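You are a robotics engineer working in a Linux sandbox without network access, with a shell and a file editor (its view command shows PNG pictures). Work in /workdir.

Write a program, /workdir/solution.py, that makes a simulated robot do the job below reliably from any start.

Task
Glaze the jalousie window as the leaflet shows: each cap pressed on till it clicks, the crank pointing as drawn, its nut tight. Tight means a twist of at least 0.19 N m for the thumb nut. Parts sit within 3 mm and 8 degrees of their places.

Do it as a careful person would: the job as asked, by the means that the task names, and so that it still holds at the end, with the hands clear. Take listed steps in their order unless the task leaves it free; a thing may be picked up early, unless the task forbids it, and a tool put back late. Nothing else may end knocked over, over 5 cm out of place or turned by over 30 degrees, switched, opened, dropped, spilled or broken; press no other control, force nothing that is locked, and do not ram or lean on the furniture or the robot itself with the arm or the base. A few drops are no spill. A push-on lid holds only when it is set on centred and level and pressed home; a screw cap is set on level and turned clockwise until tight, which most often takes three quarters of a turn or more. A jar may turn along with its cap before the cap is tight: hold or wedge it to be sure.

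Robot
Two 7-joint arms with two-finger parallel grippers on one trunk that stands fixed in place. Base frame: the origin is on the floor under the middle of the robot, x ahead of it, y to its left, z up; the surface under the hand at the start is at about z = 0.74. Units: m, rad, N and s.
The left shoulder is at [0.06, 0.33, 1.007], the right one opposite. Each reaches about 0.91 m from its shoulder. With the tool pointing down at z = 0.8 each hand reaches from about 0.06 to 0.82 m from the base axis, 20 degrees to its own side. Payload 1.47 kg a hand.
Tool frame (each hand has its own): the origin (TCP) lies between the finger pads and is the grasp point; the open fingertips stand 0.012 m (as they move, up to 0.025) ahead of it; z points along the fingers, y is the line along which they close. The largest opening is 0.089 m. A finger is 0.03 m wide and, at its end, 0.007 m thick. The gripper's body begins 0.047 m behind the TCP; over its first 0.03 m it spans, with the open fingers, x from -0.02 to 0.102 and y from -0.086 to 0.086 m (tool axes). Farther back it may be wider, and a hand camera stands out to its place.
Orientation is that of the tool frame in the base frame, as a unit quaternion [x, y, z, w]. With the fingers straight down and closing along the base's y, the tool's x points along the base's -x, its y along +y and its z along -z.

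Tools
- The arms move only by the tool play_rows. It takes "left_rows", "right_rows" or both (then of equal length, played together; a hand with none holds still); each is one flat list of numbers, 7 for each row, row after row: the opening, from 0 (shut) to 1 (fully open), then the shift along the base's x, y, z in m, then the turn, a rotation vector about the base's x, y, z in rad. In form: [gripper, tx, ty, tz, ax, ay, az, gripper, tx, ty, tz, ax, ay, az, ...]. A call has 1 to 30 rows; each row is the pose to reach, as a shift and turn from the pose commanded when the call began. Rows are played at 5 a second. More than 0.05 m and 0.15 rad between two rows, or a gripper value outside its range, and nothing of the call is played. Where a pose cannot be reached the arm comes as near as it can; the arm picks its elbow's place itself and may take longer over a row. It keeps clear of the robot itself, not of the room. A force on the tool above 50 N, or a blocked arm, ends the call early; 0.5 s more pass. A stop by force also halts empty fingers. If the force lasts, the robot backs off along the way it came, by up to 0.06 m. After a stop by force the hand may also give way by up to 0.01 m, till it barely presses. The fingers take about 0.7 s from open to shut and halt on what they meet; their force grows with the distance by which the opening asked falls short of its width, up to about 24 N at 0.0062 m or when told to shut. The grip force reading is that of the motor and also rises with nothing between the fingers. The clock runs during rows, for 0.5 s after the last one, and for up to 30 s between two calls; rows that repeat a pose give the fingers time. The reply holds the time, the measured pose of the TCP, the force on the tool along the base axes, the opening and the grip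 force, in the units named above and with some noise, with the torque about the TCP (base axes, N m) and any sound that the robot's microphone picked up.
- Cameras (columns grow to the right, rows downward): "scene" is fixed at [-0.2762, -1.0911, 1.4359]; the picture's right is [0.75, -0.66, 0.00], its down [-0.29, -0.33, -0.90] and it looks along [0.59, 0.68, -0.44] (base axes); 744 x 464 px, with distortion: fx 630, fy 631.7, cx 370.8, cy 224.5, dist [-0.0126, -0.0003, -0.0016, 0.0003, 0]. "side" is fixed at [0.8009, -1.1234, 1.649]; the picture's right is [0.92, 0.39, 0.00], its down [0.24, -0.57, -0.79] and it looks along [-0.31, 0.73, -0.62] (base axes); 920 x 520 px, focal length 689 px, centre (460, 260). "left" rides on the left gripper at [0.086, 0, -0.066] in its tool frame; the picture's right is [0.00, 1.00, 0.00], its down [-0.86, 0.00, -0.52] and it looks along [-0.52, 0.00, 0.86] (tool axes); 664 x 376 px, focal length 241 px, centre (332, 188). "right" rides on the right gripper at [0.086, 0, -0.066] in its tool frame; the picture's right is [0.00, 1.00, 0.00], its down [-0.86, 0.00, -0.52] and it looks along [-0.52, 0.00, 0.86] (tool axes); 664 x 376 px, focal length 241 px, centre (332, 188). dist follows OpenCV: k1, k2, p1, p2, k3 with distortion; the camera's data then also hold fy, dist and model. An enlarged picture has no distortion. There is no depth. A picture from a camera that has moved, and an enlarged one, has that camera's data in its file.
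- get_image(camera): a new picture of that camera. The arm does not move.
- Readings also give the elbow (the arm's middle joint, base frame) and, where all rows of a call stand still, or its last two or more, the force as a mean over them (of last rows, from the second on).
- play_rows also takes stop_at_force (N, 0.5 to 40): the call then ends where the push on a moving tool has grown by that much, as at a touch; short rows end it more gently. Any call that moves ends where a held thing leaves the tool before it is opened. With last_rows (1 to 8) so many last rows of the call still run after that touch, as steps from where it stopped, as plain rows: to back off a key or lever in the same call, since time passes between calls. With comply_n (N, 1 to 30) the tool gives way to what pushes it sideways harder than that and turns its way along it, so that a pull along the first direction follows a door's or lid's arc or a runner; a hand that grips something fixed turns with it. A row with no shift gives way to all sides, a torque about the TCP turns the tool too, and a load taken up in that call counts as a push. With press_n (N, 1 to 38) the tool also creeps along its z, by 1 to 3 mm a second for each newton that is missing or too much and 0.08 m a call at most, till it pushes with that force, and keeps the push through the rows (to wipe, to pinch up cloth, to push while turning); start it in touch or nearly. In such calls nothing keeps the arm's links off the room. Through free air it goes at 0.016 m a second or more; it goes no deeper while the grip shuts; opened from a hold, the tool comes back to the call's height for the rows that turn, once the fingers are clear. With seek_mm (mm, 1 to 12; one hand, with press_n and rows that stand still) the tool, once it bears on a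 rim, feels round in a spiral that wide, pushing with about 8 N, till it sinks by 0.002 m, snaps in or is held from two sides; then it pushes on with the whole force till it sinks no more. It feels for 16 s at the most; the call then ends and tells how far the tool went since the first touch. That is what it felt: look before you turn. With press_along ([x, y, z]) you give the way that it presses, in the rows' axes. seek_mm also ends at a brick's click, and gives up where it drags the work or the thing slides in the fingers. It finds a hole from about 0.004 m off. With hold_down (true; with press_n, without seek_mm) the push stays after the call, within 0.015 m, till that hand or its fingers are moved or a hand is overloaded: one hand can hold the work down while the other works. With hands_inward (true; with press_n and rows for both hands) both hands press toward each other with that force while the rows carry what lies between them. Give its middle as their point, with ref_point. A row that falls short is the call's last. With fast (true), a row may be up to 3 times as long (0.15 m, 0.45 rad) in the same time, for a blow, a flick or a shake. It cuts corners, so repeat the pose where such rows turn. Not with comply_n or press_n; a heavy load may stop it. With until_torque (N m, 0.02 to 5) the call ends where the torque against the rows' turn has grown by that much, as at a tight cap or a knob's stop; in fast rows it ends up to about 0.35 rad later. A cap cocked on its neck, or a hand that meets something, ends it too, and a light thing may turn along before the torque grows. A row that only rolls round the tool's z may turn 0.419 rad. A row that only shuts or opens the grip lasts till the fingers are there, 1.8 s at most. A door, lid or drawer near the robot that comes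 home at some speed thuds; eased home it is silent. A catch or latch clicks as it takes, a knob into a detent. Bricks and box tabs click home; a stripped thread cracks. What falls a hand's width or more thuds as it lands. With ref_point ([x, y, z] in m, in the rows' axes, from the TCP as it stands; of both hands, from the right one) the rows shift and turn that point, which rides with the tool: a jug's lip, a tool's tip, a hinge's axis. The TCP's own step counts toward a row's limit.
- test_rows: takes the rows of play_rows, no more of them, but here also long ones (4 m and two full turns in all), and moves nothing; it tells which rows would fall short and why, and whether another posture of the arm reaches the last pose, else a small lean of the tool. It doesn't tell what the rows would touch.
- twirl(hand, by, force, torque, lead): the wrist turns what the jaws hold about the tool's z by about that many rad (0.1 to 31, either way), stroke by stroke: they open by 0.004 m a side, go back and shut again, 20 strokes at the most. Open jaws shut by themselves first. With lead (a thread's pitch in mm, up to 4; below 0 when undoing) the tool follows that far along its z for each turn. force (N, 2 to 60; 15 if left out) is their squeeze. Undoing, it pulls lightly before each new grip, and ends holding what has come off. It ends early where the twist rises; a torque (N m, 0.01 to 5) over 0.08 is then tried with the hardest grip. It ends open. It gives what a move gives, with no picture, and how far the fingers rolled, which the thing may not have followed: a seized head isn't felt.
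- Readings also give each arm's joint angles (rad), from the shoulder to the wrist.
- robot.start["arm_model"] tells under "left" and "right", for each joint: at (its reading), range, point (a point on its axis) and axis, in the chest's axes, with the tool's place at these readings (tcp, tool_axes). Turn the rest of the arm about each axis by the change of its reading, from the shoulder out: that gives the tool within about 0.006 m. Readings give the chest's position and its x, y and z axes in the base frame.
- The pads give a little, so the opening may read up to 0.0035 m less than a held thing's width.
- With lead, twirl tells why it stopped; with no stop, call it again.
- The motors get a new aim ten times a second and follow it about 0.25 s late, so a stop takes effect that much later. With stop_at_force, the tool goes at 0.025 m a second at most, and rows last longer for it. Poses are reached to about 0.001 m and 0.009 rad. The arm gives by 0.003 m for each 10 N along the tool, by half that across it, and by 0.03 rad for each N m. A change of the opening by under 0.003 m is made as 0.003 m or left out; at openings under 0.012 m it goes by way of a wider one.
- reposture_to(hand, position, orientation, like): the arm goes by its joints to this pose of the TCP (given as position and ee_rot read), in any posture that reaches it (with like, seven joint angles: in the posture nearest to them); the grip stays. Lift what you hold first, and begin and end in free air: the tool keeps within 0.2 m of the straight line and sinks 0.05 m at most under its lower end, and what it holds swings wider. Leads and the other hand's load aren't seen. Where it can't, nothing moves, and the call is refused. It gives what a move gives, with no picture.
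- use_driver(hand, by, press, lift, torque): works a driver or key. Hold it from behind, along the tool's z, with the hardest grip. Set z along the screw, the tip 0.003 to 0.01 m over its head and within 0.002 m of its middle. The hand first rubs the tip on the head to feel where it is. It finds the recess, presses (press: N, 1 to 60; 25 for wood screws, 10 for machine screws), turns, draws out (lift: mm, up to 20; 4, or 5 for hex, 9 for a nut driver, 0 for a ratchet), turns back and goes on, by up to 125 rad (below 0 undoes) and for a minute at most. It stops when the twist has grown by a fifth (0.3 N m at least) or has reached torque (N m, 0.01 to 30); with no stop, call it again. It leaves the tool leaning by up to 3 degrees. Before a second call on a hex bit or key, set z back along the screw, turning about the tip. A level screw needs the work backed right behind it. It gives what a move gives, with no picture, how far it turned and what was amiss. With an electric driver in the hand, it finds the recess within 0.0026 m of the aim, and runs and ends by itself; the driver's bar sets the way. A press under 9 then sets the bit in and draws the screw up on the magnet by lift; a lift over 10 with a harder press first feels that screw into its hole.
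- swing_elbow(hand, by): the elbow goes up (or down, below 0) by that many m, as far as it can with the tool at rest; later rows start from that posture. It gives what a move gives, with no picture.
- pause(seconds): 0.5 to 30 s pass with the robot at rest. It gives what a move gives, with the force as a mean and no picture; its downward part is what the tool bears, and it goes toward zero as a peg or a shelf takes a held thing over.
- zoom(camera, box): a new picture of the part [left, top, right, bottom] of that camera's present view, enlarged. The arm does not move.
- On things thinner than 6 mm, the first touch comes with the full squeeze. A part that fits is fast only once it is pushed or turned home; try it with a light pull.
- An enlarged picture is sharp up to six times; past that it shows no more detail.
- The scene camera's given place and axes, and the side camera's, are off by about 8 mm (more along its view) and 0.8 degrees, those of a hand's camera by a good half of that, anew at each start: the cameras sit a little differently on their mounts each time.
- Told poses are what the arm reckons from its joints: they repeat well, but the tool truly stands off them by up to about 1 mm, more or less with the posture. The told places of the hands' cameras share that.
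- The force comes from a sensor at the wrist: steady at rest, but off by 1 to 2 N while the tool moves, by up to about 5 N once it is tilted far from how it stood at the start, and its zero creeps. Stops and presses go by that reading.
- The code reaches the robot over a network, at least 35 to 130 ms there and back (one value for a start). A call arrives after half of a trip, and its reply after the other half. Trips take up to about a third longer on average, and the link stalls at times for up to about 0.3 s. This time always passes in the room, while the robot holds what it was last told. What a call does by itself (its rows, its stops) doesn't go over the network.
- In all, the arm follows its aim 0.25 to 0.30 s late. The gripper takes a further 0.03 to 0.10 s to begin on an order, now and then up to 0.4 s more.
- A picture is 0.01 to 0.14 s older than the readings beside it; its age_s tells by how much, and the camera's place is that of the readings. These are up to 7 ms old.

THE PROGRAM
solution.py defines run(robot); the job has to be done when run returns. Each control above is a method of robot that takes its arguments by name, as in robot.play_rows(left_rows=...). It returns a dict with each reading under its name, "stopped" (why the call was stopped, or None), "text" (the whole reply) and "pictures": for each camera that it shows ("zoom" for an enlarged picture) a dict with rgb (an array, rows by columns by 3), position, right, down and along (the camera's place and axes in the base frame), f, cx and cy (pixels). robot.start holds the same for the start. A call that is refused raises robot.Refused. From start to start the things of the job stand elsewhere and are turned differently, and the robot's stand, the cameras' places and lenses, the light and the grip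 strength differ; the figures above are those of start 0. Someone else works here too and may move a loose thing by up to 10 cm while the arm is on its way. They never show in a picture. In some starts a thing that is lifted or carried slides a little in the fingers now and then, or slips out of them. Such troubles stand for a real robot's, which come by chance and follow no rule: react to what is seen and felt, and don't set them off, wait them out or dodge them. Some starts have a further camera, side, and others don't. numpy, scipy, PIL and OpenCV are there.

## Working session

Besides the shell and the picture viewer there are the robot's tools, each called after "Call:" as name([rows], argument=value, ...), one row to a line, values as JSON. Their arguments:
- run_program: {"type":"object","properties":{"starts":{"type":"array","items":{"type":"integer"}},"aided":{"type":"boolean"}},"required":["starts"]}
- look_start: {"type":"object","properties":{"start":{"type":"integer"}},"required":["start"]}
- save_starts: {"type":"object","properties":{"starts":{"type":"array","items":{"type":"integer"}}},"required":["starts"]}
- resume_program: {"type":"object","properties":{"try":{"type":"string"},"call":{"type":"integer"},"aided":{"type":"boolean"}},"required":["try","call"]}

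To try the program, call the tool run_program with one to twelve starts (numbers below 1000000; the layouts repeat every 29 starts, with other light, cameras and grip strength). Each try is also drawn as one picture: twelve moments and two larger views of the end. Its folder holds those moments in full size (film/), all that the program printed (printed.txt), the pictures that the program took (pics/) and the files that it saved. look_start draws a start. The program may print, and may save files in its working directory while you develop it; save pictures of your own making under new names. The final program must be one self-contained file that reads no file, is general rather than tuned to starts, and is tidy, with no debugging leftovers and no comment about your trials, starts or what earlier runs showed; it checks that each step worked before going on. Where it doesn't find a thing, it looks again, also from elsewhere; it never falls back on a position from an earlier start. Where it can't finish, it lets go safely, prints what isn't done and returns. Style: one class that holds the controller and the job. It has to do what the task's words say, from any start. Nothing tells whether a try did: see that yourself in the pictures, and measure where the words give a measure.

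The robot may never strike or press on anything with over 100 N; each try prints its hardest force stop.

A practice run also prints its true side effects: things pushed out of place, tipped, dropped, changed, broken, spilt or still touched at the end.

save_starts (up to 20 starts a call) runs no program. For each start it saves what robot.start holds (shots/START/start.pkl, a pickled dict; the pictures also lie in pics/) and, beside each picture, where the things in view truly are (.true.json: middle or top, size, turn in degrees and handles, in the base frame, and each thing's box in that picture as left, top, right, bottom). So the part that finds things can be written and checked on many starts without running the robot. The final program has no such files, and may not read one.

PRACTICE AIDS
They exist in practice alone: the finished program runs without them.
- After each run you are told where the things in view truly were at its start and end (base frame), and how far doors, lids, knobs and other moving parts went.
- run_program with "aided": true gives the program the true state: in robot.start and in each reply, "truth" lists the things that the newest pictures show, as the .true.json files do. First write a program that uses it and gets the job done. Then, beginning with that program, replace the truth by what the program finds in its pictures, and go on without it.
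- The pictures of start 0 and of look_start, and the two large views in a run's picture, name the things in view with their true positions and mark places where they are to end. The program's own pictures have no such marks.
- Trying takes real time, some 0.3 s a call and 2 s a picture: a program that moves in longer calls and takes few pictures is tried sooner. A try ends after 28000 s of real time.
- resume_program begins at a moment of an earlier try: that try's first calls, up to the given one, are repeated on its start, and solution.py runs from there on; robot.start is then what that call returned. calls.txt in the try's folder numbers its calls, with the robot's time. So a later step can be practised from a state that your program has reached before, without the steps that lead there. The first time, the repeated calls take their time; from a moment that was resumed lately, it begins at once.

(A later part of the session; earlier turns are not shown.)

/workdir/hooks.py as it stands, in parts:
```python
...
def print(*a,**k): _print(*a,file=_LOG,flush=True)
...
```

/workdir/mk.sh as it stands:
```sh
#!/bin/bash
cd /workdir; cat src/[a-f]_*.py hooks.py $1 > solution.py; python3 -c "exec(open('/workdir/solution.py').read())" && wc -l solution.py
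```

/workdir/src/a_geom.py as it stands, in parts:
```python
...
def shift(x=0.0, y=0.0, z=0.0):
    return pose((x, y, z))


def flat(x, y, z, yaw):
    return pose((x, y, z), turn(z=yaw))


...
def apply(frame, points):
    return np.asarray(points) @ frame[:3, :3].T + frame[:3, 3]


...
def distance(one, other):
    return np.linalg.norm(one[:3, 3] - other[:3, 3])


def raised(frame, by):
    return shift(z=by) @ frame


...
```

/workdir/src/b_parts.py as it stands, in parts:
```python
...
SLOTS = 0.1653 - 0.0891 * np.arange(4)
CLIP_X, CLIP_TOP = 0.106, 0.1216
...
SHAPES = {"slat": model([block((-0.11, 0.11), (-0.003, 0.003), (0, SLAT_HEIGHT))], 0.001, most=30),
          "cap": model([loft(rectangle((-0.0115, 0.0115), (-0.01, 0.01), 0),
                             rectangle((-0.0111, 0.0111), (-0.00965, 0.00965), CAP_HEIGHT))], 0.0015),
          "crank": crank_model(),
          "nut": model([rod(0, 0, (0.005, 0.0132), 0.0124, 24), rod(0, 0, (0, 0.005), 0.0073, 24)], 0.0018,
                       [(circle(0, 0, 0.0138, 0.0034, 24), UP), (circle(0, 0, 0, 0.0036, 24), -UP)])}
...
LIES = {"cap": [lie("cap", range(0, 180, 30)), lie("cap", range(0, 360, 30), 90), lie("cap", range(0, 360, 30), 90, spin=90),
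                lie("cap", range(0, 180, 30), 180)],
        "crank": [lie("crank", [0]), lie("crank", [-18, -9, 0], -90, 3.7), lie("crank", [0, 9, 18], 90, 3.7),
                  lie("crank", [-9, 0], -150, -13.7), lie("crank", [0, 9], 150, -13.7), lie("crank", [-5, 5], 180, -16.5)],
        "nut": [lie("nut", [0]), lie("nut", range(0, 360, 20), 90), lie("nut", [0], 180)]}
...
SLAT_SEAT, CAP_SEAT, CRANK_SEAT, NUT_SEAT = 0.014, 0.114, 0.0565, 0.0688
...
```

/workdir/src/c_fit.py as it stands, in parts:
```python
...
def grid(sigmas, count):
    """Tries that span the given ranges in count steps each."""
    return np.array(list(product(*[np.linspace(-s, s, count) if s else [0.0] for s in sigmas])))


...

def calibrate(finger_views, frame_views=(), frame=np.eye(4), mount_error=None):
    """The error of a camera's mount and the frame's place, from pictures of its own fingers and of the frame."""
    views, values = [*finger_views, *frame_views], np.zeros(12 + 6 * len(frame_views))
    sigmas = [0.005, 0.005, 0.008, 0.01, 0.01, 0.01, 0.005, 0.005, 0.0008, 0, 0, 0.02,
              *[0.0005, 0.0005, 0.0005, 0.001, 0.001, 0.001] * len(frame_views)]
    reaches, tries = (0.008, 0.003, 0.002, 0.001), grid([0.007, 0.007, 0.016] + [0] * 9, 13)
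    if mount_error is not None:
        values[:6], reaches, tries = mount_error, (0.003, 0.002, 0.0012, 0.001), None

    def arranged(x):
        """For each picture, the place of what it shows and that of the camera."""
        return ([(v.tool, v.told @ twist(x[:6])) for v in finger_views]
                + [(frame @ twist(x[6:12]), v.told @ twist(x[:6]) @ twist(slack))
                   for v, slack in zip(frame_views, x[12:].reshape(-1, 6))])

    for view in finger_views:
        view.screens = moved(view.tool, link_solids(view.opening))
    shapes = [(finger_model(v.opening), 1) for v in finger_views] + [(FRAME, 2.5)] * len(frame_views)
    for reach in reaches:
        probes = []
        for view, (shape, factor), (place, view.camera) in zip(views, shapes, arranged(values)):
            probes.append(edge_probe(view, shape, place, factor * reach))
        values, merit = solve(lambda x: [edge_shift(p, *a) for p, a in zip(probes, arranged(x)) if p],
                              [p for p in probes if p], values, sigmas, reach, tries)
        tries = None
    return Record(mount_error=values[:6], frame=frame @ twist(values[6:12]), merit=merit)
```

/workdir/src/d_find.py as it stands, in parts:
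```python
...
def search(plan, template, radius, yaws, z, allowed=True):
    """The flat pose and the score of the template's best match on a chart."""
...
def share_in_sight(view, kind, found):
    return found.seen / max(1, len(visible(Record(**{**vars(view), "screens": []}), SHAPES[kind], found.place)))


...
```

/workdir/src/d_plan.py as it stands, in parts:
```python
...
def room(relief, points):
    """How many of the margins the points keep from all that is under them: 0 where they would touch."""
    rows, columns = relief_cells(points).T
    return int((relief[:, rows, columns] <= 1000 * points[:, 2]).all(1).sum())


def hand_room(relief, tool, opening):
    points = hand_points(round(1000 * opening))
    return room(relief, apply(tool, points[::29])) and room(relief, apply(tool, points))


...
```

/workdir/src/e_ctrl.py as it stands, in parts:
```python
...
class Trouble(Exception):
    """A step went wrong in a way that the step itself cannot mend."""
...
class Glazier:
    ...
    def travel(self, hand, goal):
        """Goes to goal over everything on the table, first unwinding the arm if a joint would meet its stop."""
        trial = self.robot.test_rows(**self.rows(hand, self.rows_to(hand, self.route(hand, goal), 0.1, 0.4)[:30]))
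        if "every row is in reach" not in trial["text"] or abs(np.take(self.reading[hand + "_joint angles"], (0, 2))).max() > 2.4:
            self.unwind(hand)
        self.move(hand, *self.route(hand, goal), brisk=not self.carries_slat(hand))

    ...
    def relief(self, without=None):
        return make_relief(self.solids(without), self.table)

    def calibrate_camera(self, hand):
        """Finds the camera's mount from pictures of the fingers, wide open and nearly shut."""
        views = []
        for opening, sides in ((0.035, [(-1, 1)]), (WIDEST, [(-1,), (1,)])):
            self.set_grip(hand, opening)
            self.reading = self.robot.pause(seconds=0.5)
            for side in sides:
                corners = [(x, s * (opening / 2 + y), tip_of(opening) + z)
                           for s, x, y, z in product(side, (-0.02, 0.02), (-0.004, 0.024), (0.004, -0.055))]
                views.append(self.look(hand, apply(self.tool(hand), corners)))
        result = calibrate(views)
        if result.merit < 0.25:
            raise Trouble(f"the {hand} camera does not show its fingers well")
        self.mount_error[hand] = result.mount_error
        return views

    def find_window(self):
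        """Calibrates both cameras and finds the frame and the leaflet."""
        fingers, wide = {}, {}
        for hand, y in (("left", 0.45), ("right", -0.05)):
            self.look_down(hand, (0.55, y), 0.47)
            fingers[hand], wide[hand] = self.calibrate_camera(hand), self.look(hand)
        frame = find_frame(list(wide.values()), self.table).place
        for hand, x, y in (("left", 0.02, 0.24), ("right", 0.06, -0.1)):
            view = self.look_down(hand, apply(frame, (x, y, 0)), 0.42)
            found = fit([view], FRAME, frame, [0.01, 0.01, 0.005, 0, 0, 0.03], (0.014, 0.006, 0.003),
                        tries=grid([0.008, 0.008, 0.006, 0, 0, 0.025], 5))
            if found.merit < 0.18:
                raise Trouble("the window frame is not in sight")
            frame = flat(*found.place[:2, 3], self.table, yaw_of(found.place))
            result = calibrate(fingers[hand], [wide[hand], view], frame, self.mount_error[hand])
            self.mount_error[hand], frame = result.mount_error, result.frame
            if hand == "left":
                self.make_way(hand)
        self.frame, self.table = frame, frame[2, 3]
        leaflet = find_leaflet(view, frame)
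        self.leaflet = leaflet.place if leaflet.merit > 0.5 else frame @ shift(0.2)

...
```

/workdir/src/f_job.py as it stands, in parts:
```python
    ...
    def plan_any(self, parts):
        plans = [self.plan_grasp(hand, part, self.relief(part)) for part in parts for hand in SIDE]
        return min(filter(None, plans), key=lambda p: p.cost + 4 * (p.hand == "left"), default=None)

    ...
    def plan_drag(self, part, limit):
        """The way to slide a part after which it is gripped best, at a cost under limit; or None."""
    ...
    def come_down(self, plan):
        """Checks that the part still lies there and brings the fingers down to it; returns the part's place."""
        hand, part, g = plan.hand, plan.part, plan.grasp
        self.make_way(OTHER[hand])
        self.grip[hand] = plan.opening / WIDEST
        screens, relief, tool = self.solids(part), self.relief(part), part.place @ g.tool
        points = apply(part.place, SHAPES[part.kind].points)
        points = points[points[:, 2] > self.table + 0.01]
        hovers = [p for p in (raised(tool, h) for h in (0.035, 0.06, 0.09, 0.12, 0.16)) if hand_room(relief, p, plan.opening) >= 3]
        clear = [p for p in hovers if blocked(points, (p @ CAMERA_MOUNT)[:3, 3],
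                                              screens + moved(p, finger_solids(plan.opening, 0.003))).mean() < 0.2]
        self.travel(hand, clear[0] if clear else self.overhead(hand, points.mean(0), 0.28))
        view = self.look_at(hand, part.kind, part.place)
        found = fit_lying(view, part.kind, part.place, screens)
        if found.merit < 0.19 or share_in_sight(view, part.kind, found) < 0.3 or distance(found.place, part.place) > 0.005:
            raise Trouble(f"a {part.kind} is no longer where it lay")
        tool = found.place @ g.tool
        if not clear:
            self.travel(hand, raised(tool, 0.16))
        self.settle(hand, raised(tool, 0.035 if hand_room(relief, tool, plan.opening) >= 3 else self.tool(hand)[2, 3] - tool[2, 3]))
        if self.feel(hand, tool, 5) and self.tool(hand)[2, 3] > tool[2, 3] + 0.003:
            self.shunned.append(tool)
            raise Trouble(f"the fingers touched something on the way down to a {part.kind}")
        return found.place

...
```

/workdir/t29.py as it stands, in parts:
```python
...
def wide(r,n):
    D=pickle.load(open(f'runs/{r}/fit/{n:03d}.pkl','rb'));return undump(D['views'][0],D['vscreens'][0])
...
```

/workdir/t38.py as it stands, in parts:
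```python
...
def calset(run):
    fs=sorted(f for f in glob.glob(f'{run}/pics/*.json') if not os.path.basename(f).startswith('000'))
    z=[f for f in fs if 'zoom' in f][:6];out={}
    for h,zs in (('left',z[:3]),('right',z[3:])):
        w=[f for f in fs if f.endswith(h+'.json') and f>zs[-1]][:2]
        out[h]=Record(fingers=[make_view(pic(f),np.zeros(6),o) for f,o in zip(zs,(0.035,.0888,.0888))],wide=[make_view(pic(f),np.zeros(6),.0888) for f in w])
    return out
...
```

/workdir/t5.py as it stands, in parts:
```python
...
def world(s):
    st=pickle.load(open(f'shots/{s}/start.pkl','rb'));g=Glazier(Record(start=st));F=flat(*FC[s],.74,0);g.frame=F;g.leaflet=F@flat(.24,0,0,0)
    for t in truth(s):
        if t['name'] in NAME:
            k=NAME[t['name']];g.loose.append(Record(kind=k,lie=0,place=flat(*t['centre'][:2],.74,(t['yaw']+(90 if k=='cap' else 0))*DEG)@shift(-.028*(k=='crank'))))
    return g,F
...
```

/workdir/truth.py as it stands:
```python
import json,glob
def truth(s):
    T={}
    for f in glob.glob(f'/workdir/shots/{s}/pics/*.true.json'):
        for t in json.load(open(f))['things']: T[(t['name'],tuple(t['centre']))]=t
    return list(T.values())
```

View /workdir/v/a.png

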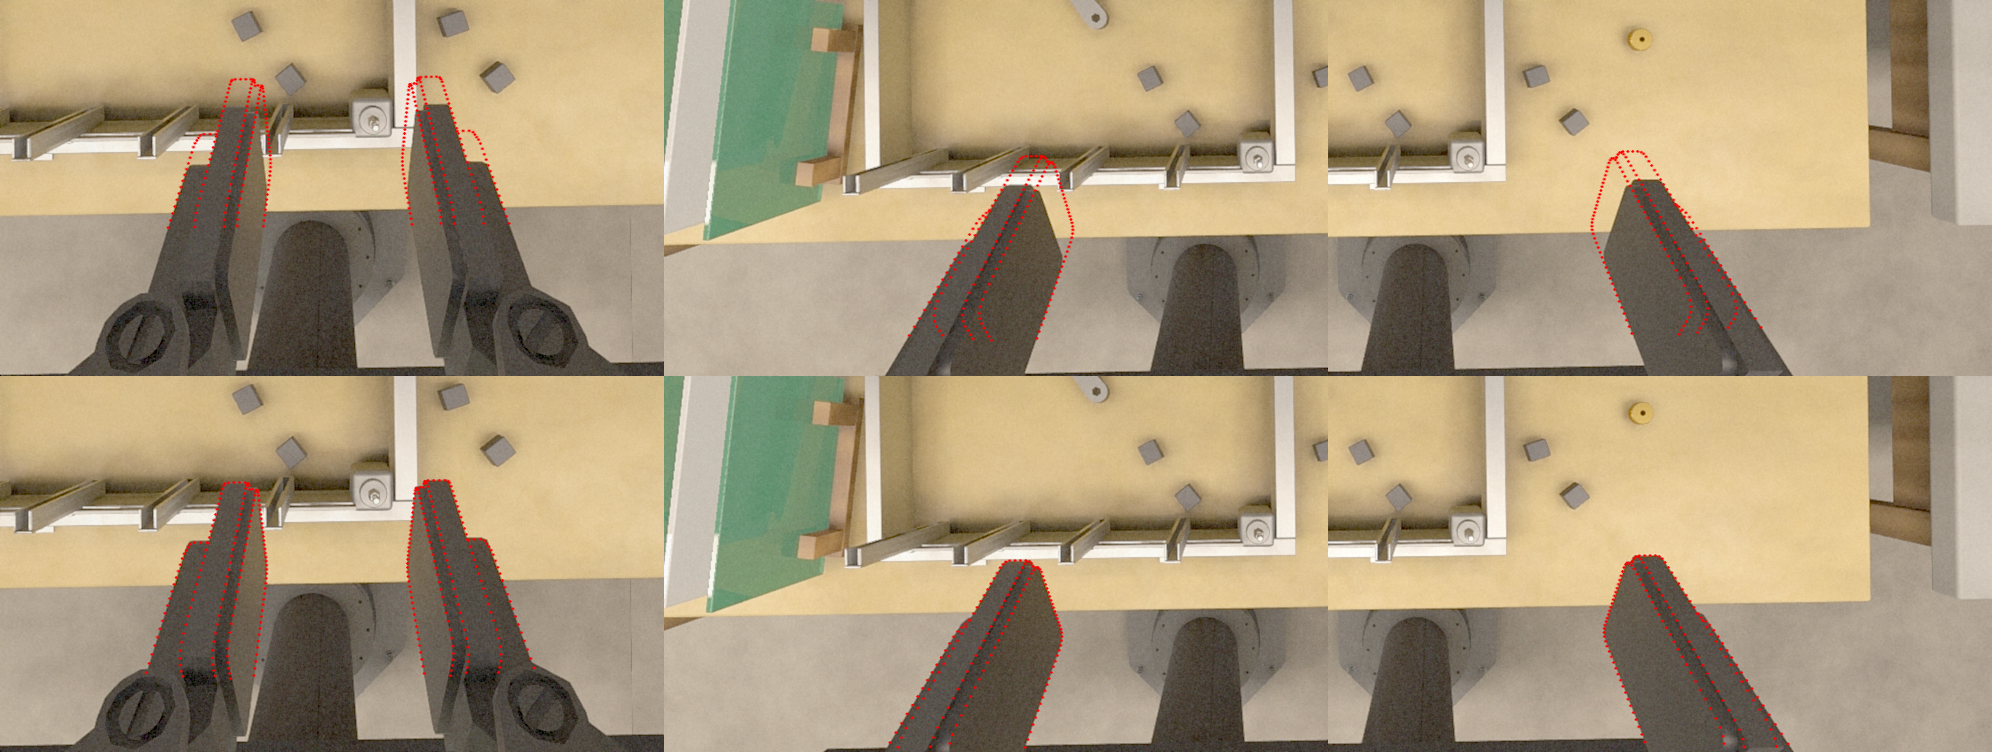

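```bash
cd /workdir; cp -r src old/src_0945; python3 - <<'E'
import re
p='src/c_fit.py';s=open(p).read()
s=s.replace('''def calibrate(finger_views, frame_views=(), frame=np.eye(4), mount_error=None):
    """The error of a camera's mount and the frame's place, from pictures of its own fingers and of the frame."""
    views, values = [*finger_views, *frame_views], np.zeros(12 + 6 * len(frame_views))
''','''def calibrate(mount_error, finger_views, frame_views=(), frame=np.eye(4)):
    """Refines the error of a camera's mount and the frame's place, from pictures of its own fingers and of the frame."""
    views, values = [*finger_views, *frame_views], np.r_[mount_error, np.zeros(6 + 6 * len(frame_views))]
''')
s=s.replace('''    reaches, tries = (0.008, 0.003, 0.002, 0.001), grid([0.007, 0.007, 0.016] + [0] * 9, 13)
    if mount_error is not None:
        values[:6], reaches, tries = mount_error, (0.003, 0.002, 0.0012, 0.001), None
''','''    reaches, tries = (0.003, 0.002, 0.0012, 0.001), None
    if not frame_views:
        reaches, tries = (0.007, 0.003, 0.002, 0.001), grid([0.005, 0.004, 0.008] + [0] * 9, 9)
''')
open(p,'w').write(s)
p='src/e_ctrl.py';s=open(p).read()
s=s.replace('''        result = calibrate(views)
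''','''        result = max((calibrate(guess, views) for guess in grid([0.004, 0.006, 0.011, 0, 0, 0], 3)), key=lambda r: r.merit)
''')
s=s.replace('calibrate(fingers[hand], [wide[hand], view], frame, self.mount_error[hand])','calibrate(self.mount_error[hand], fingers[hand], [wide[hand], view], frame)')
open(p,'w').write(s)
E
cat > t39.py <<'E'
exec(open('/workdir/t38.py').read().split("if __name__==")[0])
cv2.setNumThreads(1)
runs=[d for d in sorted(glob.glob('runs/0[34][0-9]_*')) if os.path.exists(d+'/clearing_the_frame.pkl')][int(sys.argv[1])::2]
for d in runs:
    out=[]
    for h,c in calset(d).items():
        t=time.time();R=sorted((calibrate(g,c.fingers) for g in grid([0.004,0.006,0.011,0,0,0],3)),key=lambda r:-r.merit)
        same=[np.linalg.norm((r.mount_error-R[0].mount_error)[:3])<.002 for r in R]
        out.append(f"{h[0]} {(R[0].mount_error[:3]*1e3).round(1)} m{R[0].merit:.2f} n{sum(same)} next {max([r.merit for r,s in zip(R,same) if not s],default=0):.2f} {time.time()-t:.0f}s")
    print(d[5:],*out,flush=True)
E
export OMP_NUM_THREADS=1 OPENBLAS_NUM_THREADS=1; (timeout 560 python3 t39.py 0 > o0.txt &  timeout 560 python3 t39.py 1 > o1.txt; wait); sort o0.txt o1.txt | sed 's/  */ /g'
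```

```text
030_start29 l [ 0.1 0.3 -4. ] m0.49 n14 next 0.34 4s r [-3.1 -0.6 0.1] m0.59 n15 next 0.37 4s
030_start30 l [-1.7 1.6 -3.6] m0.56 n14 next 0.38 4s r [-0.8 -3.2 -3.6] m0.46 n17 next 0.34 4s
030_start32 l [ 3.5 -1.1 -3.6] m0.56 n13 next 0.42 3s r [-2. 5.2 -7.3] m0.41 n7 next 0.26 3s
030_start33 l [-7. -3.1 0.5] m0.52 n10 next 0.36 3s r [0.9 0.5 1.5] m0.47 n19 next 0.30 3s
030_start36 l [-0.3 2.1 7.5] m0.44 n14 next 0.31 4s r [-3.9 1.1 4.2] m0.50 n15 next 0.36 4s
030_start37 l [ 2.4 -0. -10.5] m0.60 n10 next 0.39 4s r [-1.9 0.2 -1.9] m0.41 n17 next 0.27 4s
030_start38 l [ 0.4 -2.6 -7.9] m0.33 n16 next 0.24 4s r [-1.8 -5.2 2.6] m0.44 n11 next 0.33 4s
030_start39 l [ 0.7 0.4 -4.4] m0.48 n18 next 0.32 4s r [-0. 1.9 -4.7] m0.47 n15 next 0.33 4s
030_start40 l [ 0. -2.7 -3.8] m0.55 n15 next 0.39 4s r [-0.5 -0.1 5.7] m0.51 n15 next 0.28 4s
030_start41 l [ 0. -2.5 3.2] m0.51 n12 next 0.37 4s r [3.1 3.3 0.6] m0.45 n12 next 0.30 4s
030_start42 l [ 0.8 -1.5 -1.8] m0.48 n18 next 0.32 3s r [ 3.4 -1.7 3.5] m0.58 n10 next 0.40 3s
030_start43 l [ 0.7 -1.6 7.8] m0.49 n15 next 0.28 4s r [-1.1 -0.4 -5.2] m0.41 n18 next 0.27 4s
034_start33 l [-7. -3.1 0.5] m0.52 n10 next 0.35 3s r [0.9 0.5 1.5] m0.47 n21 next 0.30 3s
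034_start35 l [-1.5 1. 2.5] m0.48 n20 next 0.34 3s r [ 2.8 3.8 10. ] m0.49 n8 next 0.35 3s
034_start37 l [ 2.5 -0. -10.5] m0.58 n9 next 0.38 3s r [-1.8 0.2 -2. ] m0.42 n17 next 0.27 3s
034_start40 l [ 0. -2.7 -3.8] m0.55 n16 next 0.37 3s r [-0.5 -0.1 5.7] m0.50 n15 next 0.28 3s
034_start41 l [ 0. -2.5 3.2] m0.50 n15 next 0.37 3s r [3.1 3.3 0.5] m0.44 n12 next 0.29 3s
034_start43 l [ 0.7 -1.6 7.8] m0.50 n14 next 0.26 3s r [-1. -0.4 -5.2] m0.40 n17 next 0.28 3s
036_start29 l [ 0.1 0.3 -4. ] m0.49 n13 next 0.34 3s r [-3.1 -0.6 0.1] m0.59 n15 next 0.42 3s
036_start30 l [-1.7 1.6 -3.6] m0.56 n14 next 0.38 3s r [-0.8 -3.2 -3.6] m0.46 n16 next 0.34 3s
036_start31 l [-3.6 -2. -2.5] m0.53 n16 next 0.35 3s r [-2.9 -1.6 -0.7] m0.52 n15 next 0.31 3s
036_start32 l [ 3.5 -1.3 -3.7] m0.60 n13 next 0.44 3s r [-2.1 5.2 -7. ] m0.37 n8 next 0.24 3s
036_start33 l [-7. -3.1 0.4] m0.52 n10 next 0.35 3s r [0.9 0.5 1.5] m0.47 n21 next 0.29 3s
036_start34 l [ 0.7 -0.2 -0.4] m0.41 n20 next 0.31 3s r [-0.7 -1.7 8.4] m0.54 n14 next 0.41 3s
036_start36 l [-0.3 2.1 7.5] m0.43 n13 next 0.31 3s r [-3.8 0.7 4.8] m0.57 n15 next 0.35 3s
036_start39 l [ 0.7 0.4 -4.4] m0.48 n18 next 0.32 3s r [-0.1 2.1 -4.3] m0.39 n13 next 0.27 3s
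036_start40 l [ 0.1 -2.7 -4. ] m0.56 n15 next 0.41 3s r [-0.5 -1. 6.4] m0.42 n15 next 0.27 3s
040_start58 l [-3.1 -4.7 -3.5] m0.42 n8 next 0.31 3s r [-3.3 -0.4 0.9] m0.38 n14 next 0.28 3s
040_start59 l [-0.2 0.4 -0.3] m0.45 n21 next 0.31 3s r [-1.2 -0.1 1.4] m0.34 n20 next 0.24 3s
040_start60 l [ -1.9 -3.6 -10.2] m0.38 n10 next 0.23 3s r [-3.9 5. 0.1] m0.50 n12 next 0.29 3s
040_start61 l [2.4 1.1 2.8] m0.55 n18 next 0.39 3s r [-0.9 -6.6 7.3] m0.48 n8 next 0.34 3s
040_start63 l [-0.2 0.4 -4.5] m0.53 n17 next 0.35 3s r [ 0.2 -3.2 1.6] m0.47 n17 next 0.33 3s
040_start66 l [ 1.6 -2.3 1. ] m0.57 n18 next 0.39 3s r [-3.8 0.5 -9.3] m0.58 n10 next 0.36 3s
040_start69 l [2. 1.9 1.4] m0.60 n18 next 0.43 3s r [ 1.2 -2.3 -7.1] m0.44 n14 next 0.25 3s
040_start71 l [-1. 0.8 -7.2] m0.57 n16 next 0.40 3s r [4.7 1.9 4.3] m0.61 n9 next 0.45 3s
043_start58 l [-3.1 -4.8 -3.5] m0.43 n8 next 0.29 3s r [-3.3 -0.5 0.9] m0.37 n13 next 0.27 3s
043_start59 l [-0.3 0.3 -0.5] m0.53 n21 next 0.35 3s r [-1.5 0.5 0.1] m0.46 n21 next 0.31 3s
043_start60 l [ -2. -3.6 -10.2] m0.37 n9 next 0.24 3s r [-3.8 5. 0.1] m0.50 n12 next 0.28 3s
043_start61 l [2.4 1.1 2.8] m0.53 n16 next 0.39 3s r [-0.9 -6.7 7.2] m0.54 n9 next 0.30 3s
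043_start62 l [-0.4 -1.1 6.6] m0.45 n15 next 0.32 3s r [-1.9 0.6 -4.3] m0.62 n18 next 0.41 3s
043_start64 l [-1.7 0.3 -1.6] m0.58 n21 next 0.38 3s r [4. 5.8 2. ] m0.44 n9 next 0.29 3s
043_start69 l [2. 2. 1.6] m0.55 n19 next 0.39 3s r [ 1.2 -2.3 -7.1] m0.44 n14 next 0.25 3s
043_start71 l [-1. 0.7 -7.2] m0.57 n15 next 0.39 3s r [4.6 2.1 4.6] m0.56 n9 next 0.39 3s
```

```bash
cd /workdir; python3 - <<'E'
p='src/f_job.py';s=open(p).read()
old=s[s.index("        if found.merit < 0.19 or share_in_sight(view, part.kind, found) < 0.3"):s.index("        if not clear:\n            self.travel(hand, raised(tool, 0.16))")]
new='''        tool = found.place @ g.tool
        unmoved = found.merit > 0.19 and distance(found.place, part.place) < 0.005
        still_free = found.merit > 0.26 and hand_room(relief, tool, plan.opening) >= 2
        if not (unmoved or still_free) or share_in_sight(view, part.kind, found) < 0.3:
            raise Trouble(f"a {part.kind} is no longer where it lay")
'''
s=s.replace(old,new);open(p,'w').write(s)
p='src/e_ctrl.py';s=open(p).read()
s=s.replace("if result.merit < 0.25:","if result.merit < 0.28:");open(p,'w').write(s)
E
grep -h "fit_lying" runs/03[46]_*/log.txt runs/04[03]_*/log.txt | python3 -c "
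import sys,re,numpy as np
for l in sys.stdin:
    m=re.search(r'm(\S+) n(\d+) d \[ *(\S+) +(\S+) +\S+ +\S+ +\S+ +(\S+?) *\]',l)
    d=np.hypot(float(m[3]),float(m[4]))
    if d>5 or float(m[1])<.26: print(m[1],m[2],round(d,1),m[5],end=' | ')
"; cat full.py; cat t8.py | head -40
```

```text
0.01 94 3.8 1.3 | 0.02 94 2.5 -0.6 | 0.23 134 2.8 3.5 | 0.00 130 0.0 0. | 0.00 92 0.0 0. | 0.14 92 4.3 -3. | 0.00 102 0.0 0. | 0.00 92 0.0 0. | 0.00 92 0.0 0. | 0.02 92 3.0 1.5 | 0.20 184 3.0 1.5 | 0.16 193 2.1 -0.7 | 0.12 193 2.9 0.8 | 0.17 195 3.0 -1.1 | 0.16 194 3.4 -1. | 0.16 194 3.4 -0.9 | 0.03 92 5.1 2.4 | 0.04 104 3.8 -0.8 | 0.05 87 3.8 -1.6 | 0.04 124 6.4 -2. | 0.03 124 1.7 1.6 | 0.03 104 6.8 -3. | 0.04 124 2.3 2.6 | 0.10 92 5.4 -5.5 | 0.36 92 5.0 0.3 | 0.48 92 5.7 0.8 | 0.34 119 6.4 -4.9 | 0.27 195 5.9 -0. | 0.27 195 6.2 0.1 | 0.28 191 5.9 -0. | 0.27 195 6.2 0.1 | 0.27 195 5.7 0. | 0.27 195 6.8 0.1 | 0.26 195 5.9 0.2 | 0.28 195 5.8 -0. | 0.03 104 5.1 -1.4 | 0.62 92 5.3 0.8 | 0.61 104 5.2 -2.1 | @guarded
def run(robot):
    Glazier(Spy(robot)).glaze()
"""Monte Carlo of the planner: a single part at a random place."""
exec(open('/workdir/t5.py').read().split("if __name__")[0])
seed,N,mode=int(sys.argv[1]),int(sys.argv[2]),sys.argv[3];rng=np.random.default_rng(seed);res=[]
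W={s:world(s) for s in range(15)}
while len(res)<N:
    s=rng.integers(15);g,F=W[s];g.loose=[];g.fitted=[];kind=rng.choice(['cap']*6+['nut','crank'])
    x,y=rng.uniform(-.17,.22),rng.uniform(-.27,.15)
    if mode=='behind': x,y=rng.uniform(.14,.225),rng.uniform(-.22,.02)
    lie=0 if mode in('up','behind') or rng.random()<.5 else rng.integers(1,len(LIES[kind]))
    if mode=='glazed':
        g.fitted=[Record(kind='slat',place=F@shift(0,v,SLAT_SEAT)) for v in SLOTS]+[Record(kind='cap',place=F@shift(CLIP_X,v,CAP_SEAT)) for v in SLOTS]
        y=rng.uniform(-.2,.22)
    place=F@flat(x,y,0,rng.uniform(0,6.3))@LIES[kind][lie].place
    pts=apply(place,SHAPES[kind].points)
    if not room(g.relief(),np.c_[pts[:,:2],np.full(len(pts),.742)]) or place[0,3]>.82: continue
    p=Record(kind=kind,place=place,lie=lie);g.loose=[p];t0=time.time();drags=0
    for left in (3,2,1,0):
        pl=g.plan_any([p]);d=left and (pl is None or pl.cost>5) and g.plan_drag(p,pl.cost if pl else np.inf)
        if not d: break
        p.place=shift(*d.way)@p.place;drags+=1
    res.append((pl is None,pl is not None and pl.cost>9,drags,time.time()-t0))
    if pl is None or pl.cost>9 or len(sys.argv)>4: print(s,FC[s],kind,lie,f'{x:.3f} {y:.3f}','drags',drags,desc(pl)[:30],round(time.time()-t0),flush=True)
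r=np.array(res,float);print('none',r[:,0].mean(),'tight',r[:,1].mean(),'drags',np.bincount(r[:,2].astype(int)),'time',r[:,3].mean(),r[:,3].max())
```

```bash
cd /workdir; ./mk.sh full.py; timeout 500 python3 smoke.py 3 2>&1 | tail -3; cat > t40.py <<'E'
"""Coverage map: a cap between the slats, all other caps on."""
exec(open('/workdir/t5.py').read().split("if __name__")[0])
cv2.setNumThreads(1)
g,F=world(int(sys.argv[1]));lie=int(sys.argv[2]);rng=np.random.default_rng(0)
g.fitted=[Record(kind='slat',place=F@shift(0,v,SLAT_SEAT)) for v in SLOTS]+[Record(kind='cap',place=F@shift(s*CLIP_X,v,CAP_SEAT)) for v in SLOTS for s in (1,-1)]
g.racked=[];bad=n=0
for x in (.101,.09,.078,.06,.03,0,-.03,-.06,-.078,-.09,-.101):
    row=''
    for dy in (.029,.024,.018,.01,0,-.01,-.018,-.024,-.029):
        place=F@flat(x,(SLOTS[1]+SLOTS[2])/2+dy,0,rng.uniform(0,6.3))@LIES['cap'][lie].place;g.loose=[]
        pts=apply(place,SHAPES['cap'].points)
        if not room(g.relief(),np.c_[pts[:,:2],np.full(len(pts),.742)]): row+=' .  ';continue
        p=Record(kind='cap',place=place,lie=lie);g.loose=[p];drags=0
        for left in (3,2,1,0):
            pl=g.plan_any([p]);d=left and (pl is None or pl.cost>5) and g.plan_drag(p,pl.cost if pl else np.inf)
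            if not d: break
            p.place=shift(*d.way)@p.place;drags+=1
        row+=f' {"X" if pl is None else "g"}{drags} ';n+=1;bad+=pl is None
    print(f'{x:6.3f}',row,flush=True)
print('bad',bad,'of',n)
E
export OMP_NUM_THREADS=1 OPENBLAS_NUM_THREADS=1; nohup python3 t40.py 0 0 > o0.txt 2>&1 &
```

```text
1893 solution.py
  set down cap right [ 0.145 -0.26 ]
The window is glazed.
3 calls 278
```

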